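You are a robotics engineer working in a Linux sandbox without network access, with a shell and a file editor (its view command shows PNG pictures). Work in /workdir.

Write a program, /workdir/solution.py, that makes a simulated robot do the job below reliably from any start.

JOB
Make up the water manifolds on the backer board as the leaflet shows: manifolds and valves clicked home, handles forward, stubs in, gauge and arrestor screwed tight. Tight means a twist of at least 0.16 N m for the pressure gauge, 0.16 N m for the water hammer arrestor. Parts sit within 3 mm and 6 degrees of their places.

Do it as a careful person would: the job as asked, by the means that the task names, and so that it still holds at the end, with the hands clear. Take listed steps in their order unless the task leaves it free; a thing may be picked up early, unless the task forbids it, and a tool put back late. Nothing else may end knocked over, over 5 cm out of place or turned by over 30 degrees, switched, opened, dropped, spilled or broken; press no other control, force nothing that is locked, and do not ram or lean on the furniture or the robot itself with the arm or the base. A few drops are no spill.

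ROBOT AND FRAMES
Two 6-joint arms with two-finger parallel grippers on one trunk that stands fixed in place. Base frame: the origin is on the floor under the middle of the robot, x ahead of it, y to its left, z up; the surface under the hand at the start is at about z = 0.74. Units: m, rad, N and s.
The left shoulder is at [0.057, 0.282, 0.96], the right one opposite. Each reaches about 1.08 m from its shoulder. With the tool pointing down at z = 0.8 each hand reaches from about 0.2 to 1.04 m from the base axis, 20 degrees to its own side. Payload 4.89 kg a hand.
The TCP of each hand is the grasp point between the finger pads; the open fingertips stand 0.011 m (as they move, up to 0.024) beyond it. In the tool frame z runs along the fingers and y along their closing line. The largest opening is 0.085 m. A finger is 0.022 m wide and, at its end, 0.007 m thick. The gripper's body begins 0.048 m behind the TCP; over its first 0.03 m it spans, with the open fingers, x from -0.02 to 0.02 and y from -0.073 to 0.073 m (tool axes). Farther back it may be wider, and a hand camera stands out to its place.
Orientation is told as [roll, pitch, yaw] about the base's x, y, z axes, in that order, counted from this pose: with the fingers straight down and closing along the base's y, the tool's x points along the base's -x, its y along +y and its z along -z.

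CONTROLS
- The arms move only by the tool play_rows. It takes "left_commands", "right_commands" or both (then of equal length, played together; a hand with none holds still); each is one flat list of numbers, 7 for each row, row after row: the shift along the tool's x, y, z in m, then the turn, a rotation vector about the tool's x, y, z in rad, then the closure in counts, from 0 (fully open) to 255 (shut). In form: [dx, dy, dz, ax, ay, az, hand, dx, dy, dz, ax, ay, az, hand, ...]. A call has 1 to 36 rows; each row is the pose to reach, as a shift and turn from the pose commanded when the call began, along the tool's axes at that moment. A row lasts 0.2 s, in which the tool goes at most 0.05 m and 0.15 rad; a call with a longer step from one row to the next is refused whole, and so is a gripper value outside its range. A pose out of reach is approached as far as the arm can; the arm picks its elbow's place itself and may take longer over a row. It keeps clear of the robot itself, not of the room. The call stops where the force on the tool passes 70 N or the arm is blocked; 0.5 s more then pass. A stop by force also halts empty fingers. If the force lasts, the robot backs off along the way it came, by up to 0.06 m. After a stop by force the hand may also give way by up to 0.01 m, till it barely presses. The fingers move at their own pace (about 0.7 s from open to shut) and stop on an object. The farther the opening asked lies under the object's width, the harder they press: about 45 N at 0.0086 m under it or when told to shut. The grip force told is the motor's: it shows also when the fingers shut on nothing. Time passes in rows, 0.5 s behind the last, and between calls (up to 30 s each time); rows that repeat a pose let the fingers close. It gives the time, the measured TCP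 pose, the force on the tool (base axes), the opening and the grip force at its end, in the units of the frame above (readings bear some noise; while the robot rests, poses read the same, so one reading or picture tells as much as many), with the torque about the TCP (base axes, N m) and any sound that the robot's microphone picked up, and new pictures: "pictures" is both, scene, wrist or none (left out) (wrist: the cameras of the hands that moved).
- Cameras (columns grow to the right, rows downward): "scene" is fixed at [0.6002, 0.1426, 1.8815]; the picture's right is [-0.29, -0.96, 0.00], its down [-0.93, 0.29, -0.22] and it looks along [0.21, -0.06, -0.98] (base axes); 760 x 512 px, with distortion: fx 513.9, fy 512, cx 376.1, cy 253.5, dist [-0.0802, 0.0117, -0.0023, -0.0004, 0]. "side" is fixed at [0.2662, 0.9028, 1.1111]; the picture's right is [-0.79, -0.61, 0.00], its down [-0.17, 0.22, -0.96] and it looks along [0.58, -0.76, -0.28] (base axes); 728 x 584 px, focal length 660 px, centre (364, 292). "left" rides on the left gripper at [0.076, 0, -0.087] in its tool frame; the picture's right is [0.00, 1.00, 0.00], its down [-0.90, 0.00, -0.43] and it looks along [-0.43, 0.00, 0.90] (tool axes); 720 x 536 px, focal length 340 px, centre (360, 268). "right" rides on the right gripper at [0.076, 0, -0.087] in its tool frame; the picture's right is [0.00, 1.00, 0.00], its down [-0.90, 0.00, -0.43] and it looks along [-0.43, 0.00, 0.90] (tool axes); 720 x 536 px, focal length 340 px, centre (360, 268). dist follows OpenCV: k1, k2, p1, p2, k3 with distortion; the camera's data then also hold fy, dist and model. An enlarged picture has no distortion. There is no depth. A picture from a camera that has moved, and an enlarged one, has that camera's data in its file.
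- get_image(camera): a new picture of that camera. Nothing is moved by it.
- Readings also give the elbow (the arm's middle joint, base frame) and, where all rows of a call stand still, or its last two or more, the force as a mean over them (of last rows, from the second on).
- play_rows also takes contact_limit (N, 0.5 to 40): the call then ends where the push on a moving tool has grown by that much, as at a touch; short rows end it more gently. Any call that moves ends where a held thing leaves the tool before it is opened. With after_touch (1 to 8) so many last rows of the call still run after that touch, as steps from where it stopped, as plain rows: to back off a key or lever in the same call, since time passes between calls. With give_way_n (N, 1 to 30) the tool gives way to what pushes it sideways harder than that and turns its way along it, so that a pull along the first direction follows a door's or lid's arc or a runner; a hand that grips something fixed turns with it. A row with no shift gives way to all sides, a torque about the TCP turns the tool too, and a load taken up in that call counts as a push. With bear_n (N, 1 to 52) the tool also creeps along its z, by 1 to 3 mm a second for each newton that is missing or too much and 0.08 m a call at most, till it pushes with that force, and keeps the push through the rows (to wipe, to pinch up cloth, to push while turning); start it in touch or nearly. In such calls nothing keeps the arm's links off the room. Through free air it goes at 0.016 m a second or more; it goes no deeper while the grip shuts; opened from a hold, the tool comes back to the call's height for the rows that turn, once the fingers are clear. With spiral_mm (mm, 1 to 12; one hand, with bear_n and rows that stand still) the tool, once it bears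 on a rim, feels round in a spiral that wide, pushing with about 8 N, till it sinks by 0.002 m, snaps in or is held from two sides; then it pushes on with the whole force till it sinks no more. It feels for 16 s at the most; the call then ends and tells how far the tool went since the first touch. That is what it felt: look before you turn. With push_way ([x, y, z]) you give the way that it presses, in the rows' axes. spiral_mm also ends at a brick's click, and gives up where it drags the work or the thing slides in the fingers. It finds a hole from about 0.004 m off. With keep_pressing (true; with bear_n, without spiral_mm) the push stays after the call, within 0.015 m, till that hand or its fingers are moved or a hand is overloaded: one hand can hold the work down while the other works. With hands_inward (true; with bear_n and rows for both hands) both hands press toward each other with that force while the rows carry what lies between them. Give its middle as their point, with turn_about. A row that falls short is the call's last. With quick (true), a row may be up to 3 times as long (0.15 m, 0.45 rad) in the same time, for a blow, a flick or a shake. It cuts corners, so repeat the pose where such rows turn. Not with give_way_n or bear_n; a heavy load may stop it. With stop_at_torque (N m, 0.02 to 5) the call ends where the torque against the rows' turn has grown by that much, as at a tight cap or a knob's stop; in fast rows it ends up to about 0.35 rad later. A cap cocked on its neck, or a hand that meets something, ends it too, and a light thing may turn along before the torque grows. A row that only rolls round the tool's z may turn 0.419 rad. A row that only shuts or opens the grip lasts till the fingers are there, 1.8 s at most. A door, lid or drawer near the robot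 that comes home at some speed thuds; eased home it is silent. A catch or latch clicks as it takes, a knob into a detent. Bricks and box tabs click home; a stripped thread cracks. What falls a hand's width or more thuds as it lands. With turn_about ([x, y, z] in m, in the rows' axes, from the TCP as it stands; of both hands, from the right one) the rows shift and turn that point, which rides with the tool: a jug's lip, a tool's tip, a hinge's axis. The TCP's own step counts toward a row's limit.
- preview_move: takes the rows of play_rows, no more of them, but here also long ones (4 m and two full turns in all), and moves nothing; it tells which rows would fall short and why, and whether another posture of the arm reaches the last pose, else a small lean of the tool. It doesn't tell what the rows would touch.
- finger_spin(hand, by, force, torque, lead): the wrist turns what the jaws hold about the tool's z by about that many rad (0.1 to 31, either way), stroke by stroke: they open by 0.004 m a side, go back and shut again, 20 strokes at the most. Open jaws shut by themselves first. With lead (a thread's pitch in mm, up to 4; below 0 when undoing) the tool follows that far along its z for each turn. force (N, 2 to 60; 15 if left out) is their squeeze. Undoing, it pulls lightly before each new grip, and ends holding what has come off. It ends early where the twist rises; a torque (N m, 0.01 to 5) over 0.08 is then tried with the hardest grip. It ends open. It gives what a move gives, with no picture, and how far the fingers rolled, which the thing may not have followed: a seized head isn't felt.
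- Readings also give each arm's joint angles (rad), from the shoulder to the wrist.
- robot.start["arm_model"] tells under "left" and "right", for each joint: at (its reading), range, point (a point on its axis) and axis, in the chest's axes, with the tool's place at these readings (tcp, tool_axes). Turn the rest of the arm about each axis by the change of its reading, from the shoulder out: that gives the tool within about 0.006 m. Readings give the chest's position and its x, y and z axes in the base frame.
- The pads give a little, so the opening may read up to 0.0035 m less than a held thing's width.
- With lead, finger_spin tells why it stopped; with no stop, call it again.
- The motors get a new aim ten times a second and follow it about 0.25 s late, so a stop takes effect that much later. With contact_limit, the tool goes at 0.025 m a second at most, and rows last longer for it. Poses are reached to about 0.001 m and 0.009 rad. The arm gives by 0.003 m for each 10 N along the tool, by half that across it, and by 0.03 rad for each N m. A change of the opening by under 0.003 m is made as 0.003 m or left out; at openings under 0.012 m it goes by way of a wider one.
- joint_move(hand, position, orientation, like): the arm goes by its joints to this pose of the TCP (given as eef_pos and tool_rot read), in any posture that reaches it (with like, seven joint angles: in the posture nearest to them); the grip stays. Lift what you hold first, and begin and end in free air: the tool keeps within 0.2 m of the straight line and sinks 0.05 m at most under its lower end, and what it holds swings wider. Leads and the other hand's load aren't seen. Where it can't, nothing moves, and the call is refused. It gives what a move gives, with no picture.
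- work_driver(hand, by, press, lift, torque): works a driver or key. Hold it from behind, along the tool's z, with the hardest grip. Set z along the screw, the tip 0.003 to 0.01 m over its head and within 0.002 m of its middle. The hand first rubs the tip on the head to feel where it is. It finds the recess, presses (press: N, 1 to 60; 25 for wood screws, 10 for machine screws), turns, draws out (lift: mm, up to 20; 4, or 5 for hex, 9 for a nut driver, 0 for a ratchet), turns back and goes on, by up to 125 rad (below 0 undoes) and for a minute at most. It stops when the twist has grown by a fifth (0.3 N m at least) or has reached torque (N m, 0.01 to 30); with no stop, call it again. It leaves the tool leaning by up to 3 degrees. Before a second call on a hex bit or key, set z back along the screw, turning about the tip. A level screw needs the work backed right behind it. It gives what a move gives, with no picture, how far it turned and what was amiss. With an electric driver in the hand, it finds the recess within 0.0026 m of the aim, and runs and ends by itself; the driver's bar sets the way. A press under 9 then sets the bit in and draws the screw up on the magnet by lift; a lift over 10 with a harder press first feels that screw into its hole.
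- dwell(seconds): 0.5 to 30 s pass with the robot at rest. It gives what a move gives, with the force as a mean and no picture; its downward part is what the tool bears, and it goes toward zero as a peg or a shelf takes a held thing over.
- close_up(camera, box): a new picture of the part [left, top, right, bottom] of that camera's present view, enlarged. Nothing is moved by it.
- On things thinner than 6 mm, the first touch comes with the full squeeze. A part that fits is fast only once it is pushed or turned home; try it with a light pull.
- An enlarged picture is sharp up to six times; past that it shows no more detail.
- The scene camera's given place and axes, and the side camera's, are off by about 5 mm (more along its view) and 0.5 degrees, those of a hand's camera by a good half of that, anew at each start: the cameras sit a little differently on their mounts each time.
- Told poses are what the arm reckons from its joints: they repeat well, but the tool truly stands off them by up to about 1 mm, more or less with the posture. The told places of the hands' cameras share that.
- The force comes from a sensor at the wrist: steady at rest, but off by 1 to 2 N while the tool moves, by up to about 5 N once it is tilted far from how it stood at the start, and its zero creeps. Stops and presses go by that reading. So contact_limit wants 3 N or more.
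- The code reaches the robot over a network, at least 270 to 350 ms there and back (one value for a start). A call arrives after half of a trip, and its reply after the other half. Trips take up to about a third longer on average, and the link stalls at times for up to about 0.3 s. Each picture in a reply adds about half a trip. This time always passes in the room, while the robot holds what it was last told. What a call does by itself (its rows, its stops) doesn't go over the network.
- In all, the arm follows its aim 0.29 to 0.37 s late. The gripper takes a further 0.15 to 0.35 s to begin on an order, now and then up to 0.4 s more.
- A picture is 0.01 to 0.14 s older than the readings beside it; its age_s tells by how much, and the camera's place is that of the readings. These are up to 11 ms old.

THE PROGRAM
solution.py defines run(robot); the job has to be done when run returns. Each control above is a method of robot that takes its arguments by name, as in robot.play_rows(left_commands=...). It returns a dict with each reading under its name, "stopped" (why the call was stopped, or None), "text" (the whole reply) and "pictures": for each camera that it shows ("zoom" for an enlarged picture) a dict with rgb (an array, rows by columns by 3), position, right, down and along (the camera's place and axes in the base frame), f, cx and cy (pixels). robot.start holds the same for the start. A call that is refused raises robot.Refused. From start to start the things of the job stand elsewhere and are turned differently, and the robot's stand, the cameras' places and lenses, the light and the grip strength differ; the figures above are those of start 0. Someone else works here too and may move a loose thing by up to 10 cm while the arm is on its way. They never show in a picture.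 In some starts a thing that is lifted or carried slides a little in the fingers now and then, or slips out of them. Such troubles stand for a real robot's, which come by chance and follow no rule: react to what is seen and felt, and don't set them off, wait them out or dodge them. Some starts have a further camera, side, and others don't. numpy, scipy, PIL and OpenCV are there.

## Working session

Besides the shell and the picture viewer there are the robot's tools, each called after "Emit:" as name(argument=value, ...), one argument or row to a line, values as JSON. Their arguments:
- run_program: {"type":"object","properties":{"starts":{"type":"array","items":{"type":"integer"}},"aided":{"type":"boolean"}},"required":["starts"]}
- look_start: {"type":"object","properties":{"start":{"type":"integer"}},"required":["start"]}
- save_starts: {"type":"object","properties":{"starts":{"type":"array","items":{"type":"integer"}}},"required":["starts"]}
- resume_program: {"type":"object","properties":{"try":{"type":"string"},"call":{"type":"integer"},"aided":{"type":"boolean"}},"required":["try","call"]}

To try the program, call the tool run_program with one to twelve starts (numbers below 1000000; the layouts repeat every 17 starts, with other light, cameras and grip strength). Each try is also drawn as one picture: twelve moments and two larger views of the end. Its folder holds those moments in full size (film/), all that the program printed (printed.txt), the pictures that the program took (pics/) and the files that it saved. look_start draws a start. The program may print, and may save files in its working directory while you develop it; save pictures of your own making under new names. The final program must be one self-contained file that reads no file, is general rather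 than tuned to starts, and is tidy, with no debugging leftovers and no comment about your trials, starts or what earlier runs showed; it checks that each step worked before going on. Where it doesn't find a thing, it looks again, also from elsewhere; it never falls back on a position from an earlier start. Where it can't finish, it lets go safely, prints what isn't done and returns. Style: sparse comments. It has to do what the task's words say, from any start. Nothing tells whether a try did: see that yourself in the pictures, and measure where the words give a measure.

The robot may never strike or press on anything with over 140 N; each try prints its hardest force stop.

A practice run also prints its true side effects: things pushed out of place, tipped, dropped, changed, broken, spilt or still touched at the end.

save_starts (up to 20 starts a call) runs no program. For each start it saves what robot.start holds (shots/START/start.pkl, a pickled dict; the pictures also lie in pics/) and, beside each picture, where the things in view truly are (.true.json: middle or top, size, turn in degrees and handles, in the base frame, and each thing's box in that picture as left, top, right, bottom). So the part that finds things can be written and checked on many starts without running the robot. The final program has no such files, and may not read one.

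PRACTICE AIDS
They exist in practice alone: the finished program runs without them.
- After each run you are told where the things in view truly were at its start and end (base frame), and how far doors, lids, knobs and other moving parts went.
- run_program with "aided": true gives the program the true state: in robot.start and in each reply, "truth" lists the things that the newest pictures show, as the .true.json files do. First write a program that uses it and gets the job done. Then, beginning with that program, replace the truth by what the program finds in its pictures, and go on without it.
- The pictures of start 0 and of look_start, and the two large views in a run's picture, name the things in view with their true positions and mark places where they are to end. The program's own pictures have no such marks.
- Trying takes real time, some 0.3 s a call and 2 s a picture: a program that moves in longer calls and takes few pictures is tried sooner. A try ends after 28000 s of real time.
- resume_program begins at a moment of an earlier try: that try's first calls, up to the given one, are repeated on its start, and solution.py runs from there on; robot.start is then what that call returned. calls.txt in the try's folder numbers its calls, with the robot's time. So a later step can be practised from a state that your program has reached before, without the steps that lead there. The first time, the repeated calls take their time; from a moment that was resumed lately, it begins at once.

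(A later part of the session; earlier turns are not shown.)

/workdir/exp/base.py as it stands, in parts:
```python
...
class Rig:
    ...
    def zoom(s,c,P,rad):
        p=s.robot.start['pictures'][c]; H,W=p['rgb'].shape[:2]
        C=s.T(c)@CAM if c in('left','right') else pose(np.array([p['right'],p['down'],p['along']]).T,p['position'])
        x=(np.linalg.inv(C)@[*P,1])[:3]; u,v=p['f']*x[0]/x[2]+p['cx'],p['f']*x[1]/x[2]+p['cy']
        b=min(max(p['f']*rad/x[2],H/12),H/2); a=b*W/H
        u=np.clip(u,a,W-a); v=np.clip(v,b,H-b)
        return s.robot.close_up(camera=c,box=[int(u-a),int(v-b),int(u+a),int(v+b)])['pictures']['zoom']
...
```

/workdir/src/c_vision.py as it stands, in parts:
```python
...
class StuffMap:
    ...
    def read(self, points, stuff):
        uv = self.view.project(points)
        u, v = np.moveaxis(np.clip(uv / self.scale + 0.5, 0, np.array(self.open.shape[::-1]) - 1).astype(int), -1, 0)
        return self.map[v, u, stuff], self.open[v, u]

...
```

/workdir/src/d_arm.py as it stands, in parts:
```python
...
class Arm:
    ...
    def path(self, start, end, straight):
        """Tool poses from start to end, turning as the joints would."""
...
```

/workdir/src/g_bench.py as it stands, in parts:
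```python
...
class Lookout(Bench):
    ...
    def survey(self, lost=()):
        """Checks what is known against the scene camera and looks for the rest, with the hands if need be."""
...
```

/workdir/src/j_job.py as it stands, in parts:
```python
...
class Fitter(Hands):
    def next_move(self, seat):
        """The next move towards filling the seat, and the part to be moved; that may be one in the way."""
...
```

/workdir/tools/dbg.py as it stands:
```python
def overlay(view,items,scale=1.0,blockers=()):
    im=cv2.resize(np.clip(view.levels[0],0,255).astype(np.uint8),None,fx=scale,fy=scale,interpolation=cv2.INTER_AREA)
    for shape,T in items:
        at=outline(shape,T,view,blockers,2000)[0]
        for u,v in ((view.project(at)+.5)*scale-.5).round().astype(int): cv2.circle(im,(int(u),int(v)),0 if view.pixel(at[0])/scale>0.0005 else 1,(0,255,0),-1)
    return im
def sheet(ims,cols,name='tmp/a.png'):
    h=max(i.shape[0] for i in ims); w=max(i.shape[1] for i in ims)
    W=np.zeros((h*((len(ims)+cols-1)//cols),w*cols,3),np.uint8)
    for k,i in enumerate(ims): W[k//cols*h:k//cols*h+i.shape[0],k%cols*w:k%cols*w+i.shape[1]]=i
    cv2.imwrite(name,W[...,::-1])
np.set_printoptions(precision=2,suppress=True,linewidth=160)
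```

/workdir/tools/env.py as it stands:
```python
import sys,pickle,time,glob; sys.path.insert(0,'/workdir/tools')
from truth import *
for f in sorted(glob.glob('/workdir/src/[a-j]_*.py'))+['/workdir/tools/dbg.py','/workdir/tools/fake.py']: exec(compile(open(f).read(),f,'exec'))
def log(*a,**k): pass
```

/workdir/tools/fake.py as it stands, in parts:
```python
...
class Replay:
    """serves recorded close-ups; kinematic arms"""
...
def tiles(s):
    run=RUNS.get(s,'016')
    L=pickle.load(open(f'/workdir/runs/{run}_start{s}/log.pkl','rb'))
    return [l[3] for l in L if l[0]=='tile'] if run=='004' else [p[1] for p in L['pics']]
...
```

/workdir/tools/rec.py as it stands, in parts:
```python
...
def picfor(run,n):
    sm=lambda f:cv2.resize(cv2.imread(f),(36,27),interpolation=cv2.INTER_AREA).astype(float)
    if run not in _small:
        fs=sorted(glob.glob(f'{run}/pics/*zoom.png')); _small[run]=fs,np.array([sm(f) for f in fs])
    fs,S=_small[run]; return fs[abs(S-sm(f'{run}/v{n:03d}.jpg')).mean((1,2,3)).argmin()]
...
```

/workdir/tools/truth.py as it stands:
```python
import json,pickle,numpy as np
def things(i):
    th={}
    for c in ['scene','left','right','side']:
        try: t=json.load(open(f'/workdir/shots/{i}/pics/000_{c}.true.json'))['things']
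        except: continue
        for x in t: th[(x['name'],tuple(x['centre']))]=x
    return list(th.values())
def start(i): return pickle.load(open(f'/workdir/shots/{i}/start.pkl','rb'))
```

Emit:
run_program(
  starts=[46,47,48,49,50,51,52,53,54,55,56,57],
)

```text
start 46: the program did not end by itself; ended at 12 s after 11 calls; force stops 0; side effects: none; picture: runs/024_start46/film.png
truly, at the start (base frame, m): backer board middle [0.752, 0.031, 0.76], turned -88.0 degrees; pipe stub middle [0.694, -0.249, 0.797], turned -176.0 degrees; pipe stub middle [0.751, -0.3, 0.797], turned -176.0 degrees; pipe stub middle [0.701, -0.358, 0.797], turned -176.0 degrees; pipe stub middle [0.748, -0.245, 0.797], turned -176.0 degrees; pipe stub middle [0.697, -0.303, 0.797], turned -176.0 degrees; pipe stub middle [0.755, -0.355, 0.797], turned -176.0 degrees; cold manifold middle [0.884, 0.093, 0.768], turned 90.0 degrees; cold shutoff valve middle [0.694, 0.273, 0.755], turned -93.0 degrees; cold shutoff valve middle [1.005, 0.34, 0.755], turned -156.0 degrees; cold shutoff valve middle [0.551, 0.15, 0.755], turned -75.0 degrees; cold shutoff valve middle [0.796, 0.527, 0.755], turned 94.0 degrees; pressure gauge middle [0.854, 0.349, 0.761], turned -56.0 degrees; hot manifold middle [0.996, -0.261, 0.753], turned -26.0 degrees; hot shutoff valve middle [0.597, 0.309, 0.755], turned -118.0 degrees; hot shutoff valve middle [0.725, 0.336, 0.755], turned -73.0 degrees
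truly, at the end (base frame, m): backer board middle [0.752, 0.031, 0.76], turned -88.0 degrees; pipe stub middle [0.694, -0.249, 0.797], turned -176.0 degrees; pipe stub middle [0.751, -0.3, 0.797], turned -176.0 degrees; pipe stub middle [0.701, -0.358, 0.797], turned -176.0 degrees; pipe stub middle [0.748, -0.245, 0.797], turned -176.0 degrees; pipe stub middle [0.697, -0.303, 0.797], turned -176.0 degrees; pipe stub middle [0.755, -0.355, 0.797], turned -176.0 degrees; cold manifold middle [0.884, 0.093, 0.768], turned 90.0 degrees; cold shutoff valve middle [0.694, 0.273, 0.755], turned -93.0 degrees; cold shutoff valve middle [1.005, 0.34, 0.755], turned -156.0 degrees; cold shutoff valve middle [0.551, 0.15, 0.755], turned -75.0 degrees; cold shutoff valve middle [0.796, 0.527, 0.755], turned 94.0 degrees; pressure gauge middle [0.854, 0.349, 0.761], turned -56.0 degrees; hot manifold middle [0.996, -0.261, 0.753], turned -26.0 degrees; hot shutoff valve middle [0.597, 0.309, 0.755], turned -118.0 degrees; hot shutoff valve middle [0.725, 0.336, 0.755], turned -73.0 degrees

start 47: the program ran to its end; ended at 1451 s after 569 calls; force stops 0; side effects: none; picture: runs/024_start47/film.png
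truly, at the start (base frame, m): backer board middle [0.769, -0.014, 0.76], turned 85.0 degrees; pipe stub middle [0.719, -0.352, 0.797], turned -172.0 degrees; pipe stub middle [0.78, -0.399, 0.797], turned -172.0 degrees; pipe stub middle [0.733, -0.461, 0.797], turned -172.0 degrees; pipe stub middle [0.772, -0.345, 0.797], turned -172.0 degrees; pipe stub middle [0.726, -0.407, 0.797], turned -172.0 degrees; pipe stub middle [0.787, -0.454, 0.797], turned -172.0 degrees; cold manifold middle [0.946, -0.05, 0.768], turned -92.0 degrees; cold shutoff valve middle [0.898, 0.367, 0.755], turned -170.0 degrees; cold shutoff valve middle [0.597, 0.216, 0.755], turned 135.0 degrees; cold shutoff valve middle [0.845, 0.274, 0.755], turned -120.0 degrees; cold shutoff valve middle [1.037, 0.263, 0.755], turned 89.0 degrees; pressure gauge middle [0.625, 0.363, 0.761], turned -45.0 degrees; hot manifold middle [0.911, -0.426, 0.753], turned 82.0 degrees; hot shutoff valve middle [0.759, 0.487, 0.755], turned -93.0 degrees; hot shutoff valve middle [0.943, 0.213, 0.755], turned 95.0 degrees
truly, at the end (base frame, m): backer board middle [0.768, -0.015, 0.76], turned 84.0 degrees; pipe stub middle [0.723, 0.04, 0.889], turned -145.0 degrees; pipe stub middle [0.712, -0.069, 0.889], turned -137.0 degrees; pipe stub middle [0.707, -0.124, 0.889], turned -154.0 degrees; pipe stub middle [0.717, -0.014, 0.889], turned -144.0 degrees; pipe stub middle [0.811, -0.079, 0.889], turned -150.0 degrees; pipe stub middle [0.806, -0.134, 0.889], turned -150.0 degrees; cold manifold middle [0.717, -0.021, 0.794], turned 84.0 degrees; cold shutoff valve middle [0.719, -0.07, 0.833], turned 84.0 degrees; cold shutoff valve middle [0.714, -0.125, 0.833], turned 84.0 degrees; cold shutoff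 valve middle [0.73, 0.039, 0.833], turned 84.0 degrees; cold shutoff valve middle [0.725, -0.016, 0.833], turned 85.0 degrees; pressure gauge middle [0.73, 0.115, 0.822], turned -101.0 degrees; hot manifold middle [0.811, -0.085, 0.794], turned 84.0 degrees; hot shutoff valve middle [0.819, -0.08, 0.833], turned 85.0 degrees; hot shutoff valve middle [0.813, -0.135, 0.833], turned 84.0 degrees
Done.

start 48: the program did not end by itself; ended at 12 s after 11 calls; force stops 0; side effects: none; picture: runs/024_start48/film.png
truly, at the start (base frame, m): backer board middle [0.757, -0.017, 0.76], turned 96.0 degrees; pipe stub middle [0.738, -0.267, 0.797], turned -180.0 degrees; pipe stub middle [0.792, -0.322, 0.797], turned -180.0 degrees; pipe stub middle [0.738, -0.377, 0.797], turned -180.0 degrees; pipe stub middle [0.792, -0.267, 0.797], turned -180.0 degrees; pipe stub middle [0.738, -0.322, 0.797], turned -180.0 degrees; pipe stub middle [0.792, -0.377, 0.797], turned -180.0 degrees; cold manifold middle [0.924, -0.036, 0.768], turned -88.0 degrees; cold shutoff valve middle [0.726, 0.459, 0.755], turned -8.0 degrees; cold shutoff valve middle [0.94, 0.263, 0.755], turned 91.0 degrees; cold shutoff valve middle [0.65, 0.483, 0.755], turned 150.0 degrees; cold shutoff valve middle [0.815, 0.349, 0.755], turned -164.0 degrees; pressure gauge middle [0.944, 0.172, 0.761], turned -171.0 degrees; hot manifold middle [0.831, -0.506, 0.753], turned -176.0 degrees; hot shutoff valve middle [0.699, 0.277, 0.755], turned 132.0 degrees; hot shutoff valve middle [0.833, 0.24, 0.755], turned -11.0 degrees
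truly, at the end (base frame, m): backer board middle [0.757, -0.017, 0.76], turned 96.0 degrees; pipe stub middle [0.738, -0.267, 0.797], turned -180.0 degrees; pipe stub middle [0.792, -0.322, 0.797], turned -180.0 degrees; pipe stub middle [0.738, -0.377, 0.797], turned -180.0 degrees; pipe stub middle [0.792, -0.267, 0.797], turned -180.0 degrees; pipe stub middle [0.738, -0.322, 0.797], turned -180.0 degrees; pipe stub middle [0.792, -0.377, 0.797], turned -180.0 degrees; cold manifold middle [0.924, -0.036, 0.768], turned -88.0 degrees; cold shutoff valve middle [0.726, 0.459, 0.755], turned -8.0 degrees; cold shutoff valve middle [0.94, 0.263, 0.755], turned 91.0 degrees; cold shutoff valve middle [0.65, 0.483, 0.755], turned 150.0 degrees; cold shutoff valve middle [0.815, 0.349, 0.755], turned -164.0 degrees; pressure gauge middle [0.944, 0.172, 0.761], turned -171.0 degrees; hot manifold middle [0.831, -0.506, 0.753], turned -176.0 degrees; hot shutoff valve middle [0.699, 0.277, 0.755], turned 132.0 degrees; hot shutoff valve middle [0.833, 0.24, 0.755], turned -11.0 degrees

start 49: the program ran to its end; ended at 1515 s after 586 calls; force stops 0; side effects: none; picture: runs/024_start49/film.png
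truly, at the start (base frame, m): backer board middle [0.657, 0.024, 0.76], turned -85.0 degrees; pipe stub middle [0.622, -0.249, 0.797], turned -173.0 degrees; pipe stub middle [0.682, -0.297, 0.797], turned -173.0 degrees; pipe stub middle [0.635, -0.358, 0.797], turned -173.0 degrees; pipe stub middle [0.675, -0.242, 0.797], turned -173.0 degrees; pipe stub middle [0.628, -0.303, 0.797], turned -173.0 degrees; pipe stub middle [0.689, -0.351, 0.797], turned -173.0 degrees; cold manifold middle [0.837, -0.011, 0.768], turned 76.0 degrees; cold shutoff valve middle [0.896, 0.265, 0.755], turned -129.0 degrees; cold shutoff valve middle [0.551, 0.275, 0.755], turned 148.0 degrees; cold shutoff valve middle [0.541, 0.378, 0.755], turned 56.0 degrees; cold shutoff valve middle [0.721, 0.451, 0.755], turned -156.0 degrees; pressure gauge middle [0.948, 0.453, 0.761], turned -49.0 degrees; hot manifold middle [1.012, -0.246, 0.753], turned 166.0 degrees; hot shutoff valve middle [0.589, 0.533, 0.755], turned 139.0 degrees; hot shutoff valve middle [0.645, 0.311, 0.755], turned -21.0 degrees
truly, at the end (base frame, m): backer board middle [0.656, 0.027, 0.76], turned -86.0 degrees; pipe stub middle [0.709, -0.019, 0.889], turned -151.0 degrees; pipe stub middle [0.701, 0.09, 0.889], turned -134.0 degrees; pipe stub middle [0.706, 0.036, 0.889], turned -150.0 degrees; pipe stub middle [0.697, 0.145, 0.889], turned -144.0 degrees; pipe stub middle [0.602, 0.083, 0.889], turned -130.0 degrees; pipe stub middle [0.597, 0.137, 0.889], turned -134.0 degrees; cold manifold middle [0.705, 0.042, 0.794], turned -86.0 degrees; cold shutoff valve middle [0.702, -0.02, 0.833], turned -86.0 degrees; cold shutoff valve middle [0.694, 0.09, 0.833], turned -86.0 degrees; cold shutoff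 valve middle [0.698, 0.035, 0.833], turned -86.0 degrees; cold shutoff valve middle [0.69, 0.145, 0.833], turned -85.0 degrees; pressure gauge middle [0.716, -0.094, 0.822], turned -123.0 degrees; hot manifold middle [0.601, 0.089, 0.794], turned -86.0 degrees; hot shutoff valve middle [0.594, 0.082, 0.833], turned -86.0 degrees; hot shutoff valve middle [0.59, 0.137, 0.833], turned -86.0 degrees
Done.

start 50: the program ran to its end; ended at 1722 s after 737 calls; force stops 0; side effects: none; picture: runs/024_start50/film.png
truly, at the start (base frame, m): backer board middle [0.618, -0.004, 0.76], turned 71.0 degrees; pipe stub middle [0.532, -0.279, 0.797], turned -169.0 degrees; pipe stub middle [0.595, -0.323, 0.797], turned -169.0 degrees; pipe stub middle [0.553, -0.387, 0.797], turned -169.0 degrees; pipe stub middle [0.585, -0.269, 0.797], turned -169.0 degrees; pipe stub middle [0.542, -0.333, 0.797], turned -169.0 degrees; pipe stub middle [0.606, -0.377, 0.797], turned -169.0 degrees; cold manifold middle [0.836, -0.015, 0.768], turned -102.0 degrees; cold shutoff valve middle [0.581, 0.374, 0.755], turned 11.0 degrees; cold shutoff valve middle [0.769, 0.329, 0.755], turned 85.0 degrees; cold shutoff valve middle [0.871, 0.393, 0.755], turned -61.0 degrees; cold shutoff valve middle [0.856, 0.289, 0.755], turned 78.0 degrees; pressure gauge middle [0.703, 0.258, 0.761], turned -127.0 degrees; hot manifold middle [0.81, -0.434, 0.753], turned 98.0 degrees; hot shutoff valve middle [0.548, 0.288, 0.755], turned -79.0 degrees; hot shutoff valve middle [0.641, 0.342, 0.755], turned -158.0 degrees
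truly, at the end (base frame, m): backer board middle [0.617, -0.006, 0.76], turned 71.0 degrees; pipe stub middle [0.587, 0.058, 0.889], turned -142.0 degrees; pipe stub middle [0.532, -0.098, 0.889], turned -142.0 degrees; pipe stub middle [0.568, 0.005, 0.889], turned -125.0 degrees; pipe stub middle [0.55, -0.046, 0.889], turned -148.0 degrees; pipe stub middle [0.644, -0.079, 0.889], turned -141.0 degrees; pipe stub middle [0.626, -0.132, 0.889], turned -152.0 degrees; cold manifold middle [0.566, 0.0, 0.794], turned 70.0 degrees; cold shutoff valve middle [0.557, -0.048, 0.833], turned 71.0 degrees; cold shutoff valve middle [0.593, 0.055, 0.833], turned 70.0 degrees; cold shutoff valve middle [0.575, 0.003, 0.833], turned 71.0 degrees; cold shutoff valve middle [0.538, -0.1, 0.833], turned 70.0 degrees; pressure gauge middle [0.612, 0.128, 0.822], turned -133.0 degrees; hot manifold middle [0.642, -0.085, 0.794], turned 71.0 degrees; hot shutoff valve middle [0.633, -0.134, 0.833], turned 70.0 degrees; hot shutoff valve middle [0.651, -0.082, 0.833], turned 70.0 degrees
Done.

start 51: the program ran to its end; ended at 1573 s after 616 calls; force stops 0; side effects: none; picture: runs/024_start51/film.png
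truly, at the start (base frame, m): backer board middle [0.825, 0.027, 0.76], turned 88.0 degrees; pipe stub middle [0.847, -0.237, 0.797], turned 173.0 degrees; pipe stub middle [0.894, -0.298, 0.797], turned 173.0 degrees; pipe stub middle [0.834, -0.347, 0.797], turned 173.0 degrees; pipe stub middle [0.901, -0.244, 0.797], turned 173.0 degrees; pipe stub middle [0.841, -0.292, 0.797], turned 173.0 degrees; pipe stub middle [0.888, -0.353, 0.797], turned 173.0 degrees; cold manifold middle [0.996, 0.008, 0.768], turned -79.0 degrees; cold shutoff valve middle [0.973, 0.379, 0.755], turned 68.0 degrees; cold shutoff valve middle [0.81, 0.3, 0.755], turned -135.0 degrees; cold shutoff valve middle [0.769, 0.545, 0.755], turned -28.0 degrees; cold shutoff valve middle [0.827, 0.443, 0.755], turned -70.0 degrees; pressure gauge middle [0.895, 0.549, 0.761], turned 74.0 degrees; hot manifold middle [0.669, -0.196, 0.753], turned -88.0 degrees; hot shutoff valve middle [1.014, 0.296, 0.755], turned -103.0 degrees; hot shutoff valve middle [0.714, 0.397, 0.755], turned 62.0 degrees
truly, at the end (base frame, m): backer board middle [0.824, 0.026, 0.76], turned 88.0 degrees; pipe stub middle [0.772, -0.033, 0.889], turned -175.0 degrees; pipe stub middle [0.775, 0.077, 0.889], turned -167.0 degrees; pipe stub middle [0.774, 0.022, 0.889], turned -162.0 degrees; pipe stub middle [0.77, -0.087, 0.889], turned -178.0 degrees; pipe stub middle [0.871, -0.035, 0.889], turned -172.0 degrees; pipe stub middle [0.87, -0.091, 0.889], turned -172.0 degrees; cold manifold middle [0.774, 0.016, 0.794], turned 88.0 degrees; cold shutoff valve middle [0.781, 0.022, 0.833], turned 88.0 degrees; cold shutoff valve middle [0.779, -0.033, 0.833], turned 88.0 degrees; cold shutoff valve middle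 [0.778, -0.088, 0.833], turned 89.0 degrees; cold shutoff valve middle [0.783, 0.077, 0.833], turned 88.0 degrees; pressure gauge middle [0.778, 0.152, 0.822], turned 7.0 degrees; hot manifold middle [0.872, -0.042, 0.794], turned 88.0 degrees; hot shutoff valve middle [0.879, -0.036, 0.833], turned 89.0 degrees; hot shutoff valve middle [0.878, -0.091, 0.833], turned 90.0 degrees
Done.

start 52: the program ran to its end; ended at 1752 s after 714 calls; force stops 0; side effects: none; picture: runs/024_start52/film.png
truly, at the start (base frame, m): backer board middle [0.73, 0.052, 0.76], turned -84.0 degrees; pipe stub middle [0.615, -0.225, 0.797], turned 171.0 degrees; pipe stub middle [0.661, -0.287, 0.797], turned 171.0 degrees; pipe stub middle [0.599, -0.334, 0.797], turned 171.0 degrees; pipe stub middle [0.669, -0.233, 0.797], turned 171.0 degrees; pipe stub middle [0.607, -0.279, 0.797], turned 171.0 degrees; pipe stub middle [0.652, -0.342, 0.797], turned 171.0 degrees; cold manifold middle [0.936, 0.047, 0.768], turned -83.0 degrees; cold shutoff valve middle [0.704, 0.329, 0.755], turned 117.0 degrees; cold shutoff valve middle [0.573, 0.324, 0.755], turned -168.0 degrees; cold shutoff valve middle [0.895, 0.282, 0.755], turned -158.0 degrees; cold shutoff valve middle [0.889, 0.553, 0.755], turned -124.0 degrees; pressure gauge middle [1.005, 0.391, 0.761], turned 37.0 degrees; hot manifold middle [0.92, -0.281, 0.753], turned 48.0 degrees; hot shutoff valve middle [0.819, 0.384, 0.755], turned -129.0 degrees; hot shutoff valve middle [0.809, 0.458, 0.755], turned -93.0 degrees
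truly, at the end (base frame, m): backer board middle [0.73, 0.056, 0.76], turned -84.0 degrees; pipe stub middle [0.768, 0.175, 0.889], turned -157.0 degrees; pipe stub middle [0.784, 0.011, 0.889], turned -168.0 degrees; pipe stub middle [0.779, 0.066, 0.889], turned -155.0 degrees; pipe stub middle [0.773, 0.121, 0.889], turned -153.0 degrees; pipe stub middle [0.674, 0.111, 0.889], turned -158.0 degrees; pipe stub middle [0.669, 0.166, 0.889], turned -159.0 degrees; cold manifold middle [0.778, 0.072, 0.794], turned -84.0 degrees; cold shutoff valve middle [0.766, 0.12, 0.833], turned -85.0 degrees; cold shutoff valve middle [0.761, 0.174, 0.833], turned -84.0 degrees; cold shutoff valve middle [0.777, 0.01, 0.833], turned -84.0 degrees; cold shutoff valve middle [0.772, 0.065, 0.833], turned -84.0 degrees; pressure gauge middle [0.791, -0.064, 0.822], turned -17.0 degrees; hot manifold middle [0.673, 0.117, 0.794], turned -84.0 degrees; hot shutoff valve middle [0.661, 0.165, 0.833], turned -84.0 degrees; hot shutoff valve middle [0.667, 0.11, 0.833], turned -85.0 degrees
Done.

start 53: the program ran to its end; ended at 1390 s after 564 calls; force stops 0; side effects: none; picture: runs/024_start53/film.png
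truly, at the start (base frame, m): backer board middle [0.657, 0.025, 0.76], turned -90.0 degrees; pipe stub middle [0.567, -0.239, 0.797], turned 158.0 degrees; pipe stub middle [0.596, -0.31, 0.797], turned 158.0 degrees; pipe stub middle [0.526, -0.34, 0.797], turned 158.0 degrees; pipe stub middle [0.617, -0.259, 0.797], turned 158.0 degrees; pipe stub middle [0.546, -0.289, 0.797], turned 158.0 degrees; pipe stub middle [0.575, -0.361, 0.797], turned 158.0 degrees; cold manifold middle [0.837, 0.046, 0.768], turned -77.0 degrees; cold shutoff valve middle [0.69, 0.366, 0.755], turned 5.0 degrees; cold shutoff valve middle [0.762, 0.459, 0.755], turned -40.0 degrees; cold shutoff valve middle [0.501, 0.25, 0.755], turned -133.0 degrees; cold shutoff valve middle [0.653, 0.45, 0.755], turned 67.0 degrees; pressure gauge middle [0.768, 0.292, 0.761], turned 29.0 degrees; hot manifold middle [0.743, -0.385, 0.753], turned 80.0 degrees; hot shutoff valve middle [0.581, 0.555, 0.755], turned -138.0 degrees; hot shutoff valve middle [0.555, 0.366, 0.755], turned -169.0 degrees
truly, at the end (base frame, m): backer board middle [0.657, 0.028, 0.76], turned -91.0 degrees; pipe stub middle [0.707, 0.033, 0.889], turned -169.0 degrees; pipe stub middle [0.709, 0.143, 0.889], turned -164.0 degrees; pipe stub middle [0.707, -0.022, 0.889], turned 178.0 degrees; pipe stub middle [0.708, 0.088, 0.889], turned 180.0 degrees; pipe stub middle [0.608, 0.088, 0.889], turned -169.0 degrees; pipe stub middle [0.609, 0.144, 0.889], turned -163.0 degrees; cold manifold middle [0.707, 0.039, 0.794], turned -91.0 degrees; cold shutoff valve middle [0.7, 0.088, 0.833], turned -91.0 degrees; cold shutoff valve middle [0.701, 0.143, 0.833], turned -91.0 degrees; cold shutoff valve middle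 [0.7, 0.033, 0.833], turned -91.0 degrees; cold shutoff valve middle [0.699, -0.022, 0.833], turned -90.0 degrees; pressure gauge middle [0.706, -0.097, 0.822], turned 7.0 degrees; hot manifold middle [0.608, 0.095, 0.794], turned -91.0 degrees; hot shutoff valve middle [0.6, 0.089, 0.833], turned -91.0 degrees; hot shutoff valve middle [0.601, 0.144, 0.833], turned -91.0 degrees
Done.

start 54: the program ran to its end; ended at 1713 s after 685 calls; force stops 0; side effects: none; picture: runs/024_start54/film.png
truly, at the start (base frame, m): backer board middle [0.762, -0.016, 0.76], turned -94.0 degrees; pipe stub middle [0.818, -0.295, 0.797], turned -173.0 degrees; pipe stub middle [0.878, -0.344, 0.797], turned -173.0 degrees; pipe stub middle [0.83, -0.404, 0.797], turned -173.0 degrees; pipe stub middle [0.871, -0.289, 0.797], turned -173.0 degrees; pipe stub middle [0.824, -0.35, 0.797], turned -173.0 degrees; pipe stub middle [0.884, -0.398, 0.797], turned -173.0 degrees; cold manifold middle [0.954, -0.035, 0.768], turned -74.0 degrees; cold shutoff valve middle [0.646, 0.417, 0.755], turned -151.0 degrees; cold shutoff valve middle [0.78, 0.282, 0.755], turned -61.0 degrees; cold shutoff valve middle [0.62, 0.305, 0.755], turned -63.0 degrees; cold shutoff valve middle [0.915, 0.34, 0.755], turned 138.0 degrees; pressure gauge middle [0.754, 0.389, 0.761], turned -91.0 degrees; hot manifold middle [1.001, -0.382, 0.753], turned 69.0 degrees; hot shutoff valve middle [0.815, 0.502, 0.755], turned 158.0 degrees; hot shutoff valve middle [0.938, 0.21, 0.755], turned -27.0 degrees
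truly, at the end (base frame, m): backer board middle [0.761, -0.016, 0.76], turned -95.0 degrees; pipe stub middle [0.811, -0.015, 0.889], turned -151.0 degrees; pipe stub middle [0.807, -0.07, 0.889], turned -146.0 degrees; pipe stub middle [0.816, 0.04, 0.889], turned -138.0 degrees; pipe stub middle [0.82, 0.095, 0.889], turned -153.0 degrees; pipe stub middle [0.716, 0.048, 0.889], turned -142.0 degrees; pipe stub middle [0.72, 0.103, 0.889], turned -138.0 degrees; cold manifold middle [0.812, -0.009, 0.794], turned -95.0 degrees; cold shutoff valve middle [0.809, 0.041, 0.833], turned -95.0 degrees; cold shutoff valve middle [0.799, -0.069, 0.833], turned -95.0 degrees; cold shutoff valve middle [0.813, 0.095, 0.833], turned -95.0 degrees; cold shutoff valve middle [0.804, -0.014, 0.833], turned -95.0 degrees; pressure gauge middle [0.8, -0.144, 0.822], turned -58.0 degrees; hot manifold middle [0.717, 0.054, 0.794], turned -95.0 degrees; hot shutoff valve middle [0.713, 0.104, 0.833], turned -95.0 degrees; hot shutoff valve middle [0.709, 0.049, 0.833], turned -95.0 degrees
Done.

start 55: the program ran to its end; ended at 6639 s after 2851 calls; force stops 3, the hardest at 79 N; side effects: none; picture: runs/024_start55/film.png
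truly, at the start (base frame, m): backer board middle [0.745, -0.05, 0.76], turned -90.0 degrees; pipe stub middle [0.654, -0.334, 0.797], turned 172.0 degrees; pipe stub middle [0.7, -0.396, 0.797], turned 172.0 degrees; pipe stub middle [0.639, -0.443, 0.797], turned 172.0 degrees; pipe stub middle [0.708, -0.342, 0.797], turned 172.0 degrees; pipe stub middle [0.646, -0.388, 0.797], turned 172.0 degrees; pipe stub middle [0.692, -0.45, 0.797], turned 172.0 degrees; cold manifold middle [0.914, -0.079, 0.768], turned 97.0 degrees; cold shutoff valve middle [0.979, 0.253, 0.755], turned 177.0 degrees; cold shutoff valve middle [0.602, 0.297, 0.755], turned -58.0 degrees; cold shutoff valve middle [0.708, 0.339, 0.755], turned -63.0 degrees; cold shutoff valve middle [0.758, 0.43, 0.755], turned 135.0 degrees; pressure gauge middle [0.712, 0.186, 0.761], turned -60.0 degrees; hot manifold middle [0.884, -0.357, 0.753], turned 155.0 degrees; hot shutoff valve middle [0.618, 0.204, 0.755], turned 140.0 degrees; hot shutoff valve middle [0.904, 0.149, 0.755], turned 169.0 degrees
truly, at the end (base frame, m): backer board middle [0.731, -0.041, 0.76], turned -87.0 degrees; pipe stub middle [0.712, 0.037, 0.766], turned -178.0 degrees; pipe stub middle [0.777, 0.022, 0.889], turned -77.0 degrees; pipe stub middle [0.78, -0.033, 0.889], turned -37.0 degrees; pipe stub middle [1.13, 0.305, 0.748], turned 32.0 degrees; pipe stub middle [0.675, 0.072, 0.889], turned -146.0 degrees; pipe stub middle [0.678, 0.017, 0.889], turned -159.0 degrees; cold manifold middle [0.78, -0.028, 0.794], turned -87.0 degrees; cold shutoff valve middle [0.776, -0.089, 0.833], turned -87.0 degrees; cold shutoff valve middle [0.768, 0.075, 0.833], turned -77.0 degrees; cold shutoff valve middle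 [0.773, -0.034, 0.833], turned -87.0 degrees; cold shutoff valve middle [0.77, 0.021, 0.833], turned -87.0 degrees; pressure gauge middle [0.787, -0.163, 0.821], turned -66.0 degrees; hot manifold middle [0.677, 0.022, 0.794], turned -87.0 degrees; hot shutoff valve middle [0.668, 0.071, 0.833], turned -87.0 degrees; hot shutoff valve middle [0.671, 0.016, 0.833], turned -87.0 degrees
Not done: cold valve, cold stub, cold stub

start 56: the program ran to its end; ended at 1616 s after 666 calls; force stops 0; side effects: none; picture: runs/024_start56/film.png
truly, at the start (base frame, m): backer board middle [0.696, 0.043, 0.76], turned -90.0 degrees; pipe stub middle [0.574, -0.227, 0.797], turned 165.0 degrees; pipe stub middle [0.612, -0.294, 0.797], turned 165.0 degrees; pipe stub middle [0.546, -0.333, 0.797], turned 165.0 degrees; pipe stub middle [0.626, -0.241, 0.797], turned 165.0 degrees; pipe stub middle [0.56, -0.28, 0.797], turned 165.0 degrees; pipe stub middle [0.598, -0.347, 0.797], turned 165.0 degrees; cold manifold middle [0.831, 0.079, 0.768], turned 87.0 degrees; cold shutoff valve middle [0.682, 0.487, 0.755], turned -15.0 degrees; cold shutoff valve middle [0.646, 0.365, 0.755], turned 136.0 degrees; cold shutoff valve middle [0.547, 0.134, 0.755], turned 102.0 degrees; cold shutoff valve middle [0.544, 0.265, 0.755], turned 155.0 degrees; pressure gauge middle [0.914, 0.089, 0.761], turned -175.0 degrees; hot manifold middle [0.999, -0.341, 0.753], turned 41.0 degrees; hot shutoff valve middle [0.782, 0.325, 0.755], turned -40.0 degrees; hot shutoff valve middle [0.916, 0.222, 0.755], turned 176.0 degrees
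truly, at the end (base frame, m): backer board middle [0.694, 0.043, 0.76], turned -90.0 degrees; pipe stub middle [0.744, 0.048, 0.889], turned -165.0 degrees; pipe stub middle [0.744, 0.104, 0.889], turned -168.0 degrees; pipe stub middle [0.745, -0.006, 0.889], turned -177.0 degrees; pipe stub middle [0.743, 0.158, 0.889], turned -172.0 degrees; pipe stub middle [0.644, 0.103, 0.889], turned -75.0 degrees; pipe stub middle [0.644, 0.158, 0.889], turned -163.0 degrees; cold manifold middle [0.744, 0.054, 0.794], turned -90.0 degrees; cold shutoff valve middle [0.737, 0.103, 0.833], turned -90.0 degrees; cold shutoff valve middle [0.737, 0.158, 0.833], turned -90.0 degrees; cold shutoff valve middle [0.737, -0.007, 0.833], turned -90.0 degrees; cold shutoff valve middle [0.737, 0.048, 0.833], turned -90.0 degrees; pressure gauge middle [0.744, -0.082, 0.822], turned 128.0 degrees; hot manifold middle [0.644, 0.109, 0.794], turned -90.0 degrees; hot shutoff valve middle [0.637, 0.158, 0.833], turned -90.0 degrees; hot shutoff valve middle [0.637, 0.103, 0.833], turned -90.0 degrees
Done.

start 57: the program ran to its end; ended at 1635 s after 661 calls; force stops 0; side effects: none; picture: runs/024_start57/film.png
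truly, at the start (base frame, m): backer board middle [0.725, -0.061, 0.76], turned -87.0 degrees; pipe stub middle [0.652, -0.344, 0.797], turned -156.0 degrees; pipe stub middle [0.723, -0.372, 0.797], turned -156.0 degrees; pipe stub middle [0.696, -0.444, 0.797], turned -156.0 degrees; pipe stub middle [0.701, -0.322, 0.797], turned -156.0 degrees; pipe stub middle [0.674, -0.394, 0.797], turned -156.0 degrees; pipe stub middle [0.746, -0.422, 0.797], turned -156.0 degrees; cold manifold middle [0.896, -0.015, 0.768], turned 77.0 degrees; cold shutoff valve middle [0.526, -0.025, 0.755], turned 169.0 degrees; cold shutoff valve middle [0.553, 0.094, 0.755], turned 80.0 degrees; cold shutoff valve middle [0.855, 0.198, 0.755], turned 68.0 degrees; cold shutoff valve middle [0.683, 0.334, 0.755], turned 24.0 degrees; pressure gauge middle [0.754, 0.194, 0.761], turned -144.0 degrees; hot manifold middle [0.921, -0.385, 0.753], turned 21.0 degrees; hot shutoff valve middle [0.865, 0.427, 0.755], turned -80.0 degrees; hot shutoff valve middle [0.571, 0.293, 0.755], turned 13.0 degrees
truly, at the end (base frame, m): backer board middle [0.724, -0.06, 0.76], turned -87.0 degrees; pipe stub middle [0.768, 0.057, 0.889], turned -131.0 degrees; pipe stub middle [0.777, -0.108, 0.889], turned -124.0 degrees; pipe stub middle [0.771, 0.002, 0.889], turned -118.0 degrees; pipe stub middle [0.774, -0.052, 0.889], turned -142.0 degrees; pipe stub middle [0.669, 0.052, 0.889], turned -111.0 degrees; pipe stub middle [0.672, -0.002, 0.889], turned -119.0 degrees; cold manifold middle [0.774, -0.047, 0.794], turned -87.0 degrees; cold shutoff valve middle [0.767, -0.053, 0.833], turned -87.0 degrees; cold shutoff valve middle [0.769, -0.108, 0.833], turned -87.0 degrees; cold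 shutoff valve middle [0.764, 0.002, 0.833], turned -87.0 degrees; cold shutoff valve middle [0.761, 0.057, 0.833], turned -88.0 degrees; pressure gauge middle [0.78, -0.183, 0.822], turned 114.0 degrees; hot manifold middle [0.671, 0.003, 0.794], turned -87.0 degrees; hot shutoff valve middle [0.664, -0.003, 0.833], turned -87.0 degrees; hot shutoff valve middle [0.661, 0.052, 0.833], turned -88.0 degrees
Done.
```

```bash
cd /workdir; for s in 46 48; do ls runs/024_start$s runs/024_start$s/pics | head -40 | tr '\n' ' '; cat runs/024_start$s/printed.txt; cat runs/024_start$s/calls.txt; done; free -m; dmesg 2>/dev/null | tail -5; cat /sys/fs/cgroup/memory.max /sys/fs/cgroup/memory.events 2>/dev/null; ls runs/024_start55/pics | wc -l; cat runs/024_start55/printed.txt
```

```text
runs/024_start46: calls.txt film film.png pics printed.txt solution.py  runs/024_start46/pics: 000_left.json 000_left.png 000_right.json 000_right.png 000_scene.json 000_scene.png 000_side.json 000_side.png 004_zoom.json 004_zoom.png 005_zoom.json 005_zoom.png 006_zoom.json 006_zoom.png 007_zoom.json 007_zoom.png 008_zoom.json 008_zoom.png 009_zoom.json 009_zoom.png 010_zoom.json 010_zoom.png 011_zoom.json 011_zoom.png 012_zoom.json 012_zoom.png 1 3.9 s play_rows
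2 6.9 s play_rows
3 7.3 s close_up
4 8.0 s close_up
5 8.5 s close_up
6 9.0 s close_up
7 9.5 s close_up
8 10.1 s close_up
9 10.6 s close_up
10 11.1 s close_up
11 11.6 s close_up
runs/024_start48: calls.txt film film.png pics printed.txt solution.py  runs/024_start48/pics: 000_left.json 000_left.png 000_right.json 000_right.png 000_scene.json 000_scene.png 000_side.json 000_side.png 004_zoom.json 004_zoom.png 005_zoom.json 005_zoom.png 006_zoom.json 006_zoom.png 007_zoom.json 007_zoom.png 008_zoom.json 008_zoom.png 009_zoom.json 009_zoom.png 010_zoom.json 010_zoom.png 011_zoom.json 011_zoom.png 012_zoom.json 012_zoom.png 1 3.7 s play_rows
2 6.8 s play_rows
3 7.2 s close_up
4 7.7 s close_up
5 8.3 s close_up
6 8.8 s close_up
7 9.3 s close_up
8 9.9 s close_up
9 10.4 s close_up
10 10.9 s close_up
11 11.5 s close_up
               total        used        free      shared  buff/cache   available
Mem:            3987         356        3613          13         248        3630
Swap:              0           0           0
2480
Not done: cold valve, cold stub, cold stub
```

View /workdir/runs/024_start55/film.png

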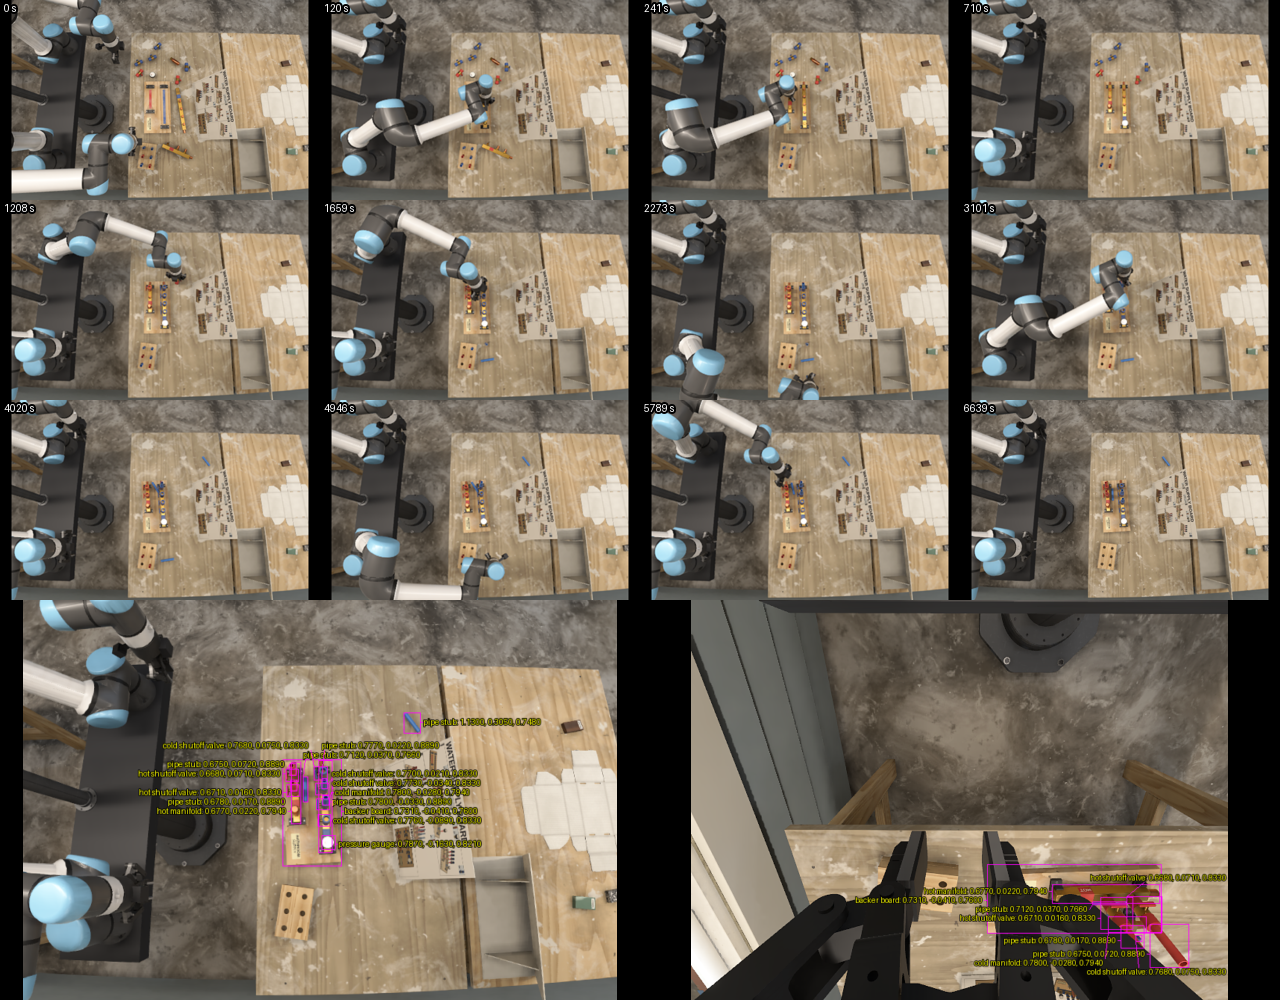

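```bash
cd /workdir; cat > tools/sheet.py <<'E'
# sheet.py run t0 t1 [cols] [scale] : the program's pictures between two times, labelled with call and time
import sys,glob,cv2,numpy as np,re,os
run,t0,t1=sys.argv[1],float(sys.argv[2]),float(sys.argv[3]); cols=int(sys.argv[4]) if len(sys.argv)>4 else 6; sc=float(sys.argv[5]) if len(sys.argv)>5 else .36
calls=[l.split() for l in open(run+'/calls.txt')]; T={int(c[0]):float(c[1]) for c in calls}
ims=[]
for f in sorted(glob.glob(run+'/pics/*zoom.png'),key=lambda f:int(os.path.basename(f).split('_')[0])):
    n=int(os.path.basename(f).split('_')[0]); ims.append((n,f))
cl=[int(c[0]) for c in calls if c[3]=='close_up']; out=[]; last=-9; k=0
for (n,f),c in zip(ims,cl):
    im=None
    if t0<=T[c]<=t1:
        im=cv2.imread(f)
        scene=abs(im.shape[1]/im.shape[0]-760/512)<.03
        k=k+1 if scene and c==last+1 else 0
        last=c if scene else -9
        if k: continue
        im=cv2.resize(im,(int(720*sc),int(536*sc)),interpolation=cv2.INTER_AREA); cv2.rectangle(im,(0,0),(125,14),(0,0,0),-1)
        cv2.putText(im,f'{n} c{c} {T[c]:.0f}s',(2,11),0,.4,(0,255,255),1); out.append(im)
out+=[out[0]*0]*(-len(out)%cols)
cv2.imwrite('/workdir/tmp/m.jpg',np.vstack([np.hstack(out[i:i+cols]) for i in range(0,len(out),cols)]),[1,85]); print(len(out),len(ims),len(cl))
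E
python tools/sheet.py runs/024_start55 1380 1800 7 0.32; cat > tmp/w4.py <<'E'
import resource,tracemalloc
exec(open('tools/env.py').read())
rss=lambda:resource.getrusage(0).ru_maxrss//1024
print('import',rss())
s=int(sys.argv[1]); r=Replay(start(s),tiles(s)); print('data',rss())
b=Fitter(r); b.get_bearings=lambda:None; b.look_about=lambda h:[]; print('init',rss())
def log(*a,**k): print(a[:2],rss())
b.survey(); print(rss())
b.next_move(b.seats[0]); print('plan',rss())
E
OMP_NUM_THREADS=1 python tmp/w4.py 12
```

```text
49 1236 1236
import 81
data 110
init 110
('spot', 'cold manifold') 341
('spot', 'hot manifold') 343
('spot', 'cold valve') 809
('spot', 'hot valve') 809
('spot', 'water hammer arrestor') 809
('spot', 'pressure gauge') 809
('spot', 'cold stub') 809
('spot', 'hot stub') 809
('survey', []) 809
809
plan 809
```

View /workdir/tmp/m.jpg

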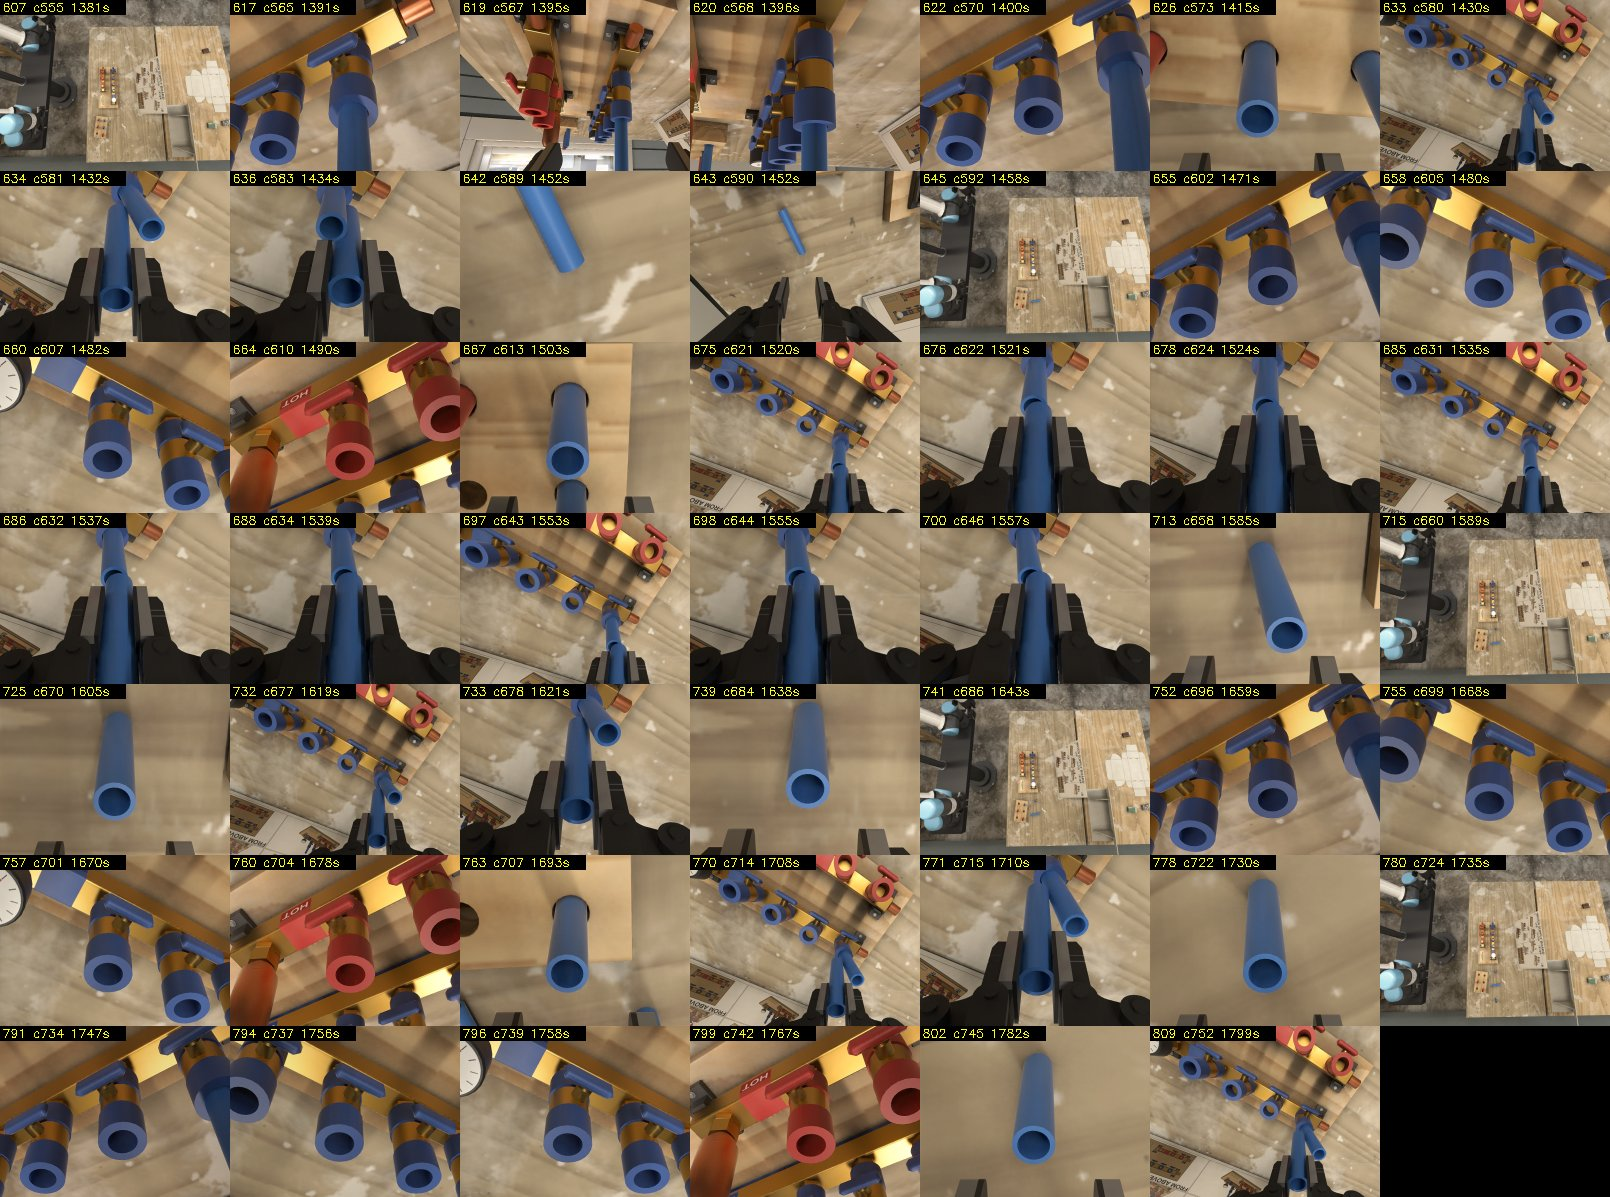

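```bash
cd /workdir; python tools/sheet.py runs/024_start55 1290 1402 4 0.55; awk '$2>1330 && $2<1400' runs/024_start55/calls.txt | tr '\n' ';'
```

```text
16 1236 1236
531 1331.8 s play_rows;532 1333.5 s play_rows;533 1334.7 s play_rows;534 1336.7 s play_rows;535 1343.1 s play_rows;536 1343.4 s close_up;537 1344.7 s close_up;538 1346.5 s play_rows;539 1346.8 s close_up;540 1348.7 s play_rows;541 1351.5 s play_rows;542 1354.4 s play_rows;543 1355.7 s play_rows;544 1357.1 s play_rows;545 1364.6 s play_rows;546 1366.0 s play_rows;547 1367.7 s play_rows;548 1368.9 s play_rows;549 1371.0 s play_rows;550 1371.4 s close_up;551 1374.9 s play_rows;552 1375.3 s close_up;553 1376.1 s close_up;554 1380.6 s play_rows;555 1380.9 s close_up;556 1381.5 s close_up;557 1382.0 s close_up;558 1382.5 s close_up;559 1383.0 s close_up;560 1383.5 s close_up;561 1383.9 s close_up;562 1384.5 s close_up;563 1385.0 s close_up;564 1391.0 s play_rows;565 1391.3 s close_up;566 1394.7 s play_rows;567 1395.0 s close_up;568 1395.9 s close_up;569 1399.3 s play_rows;570 1399.6 s close_up;
```

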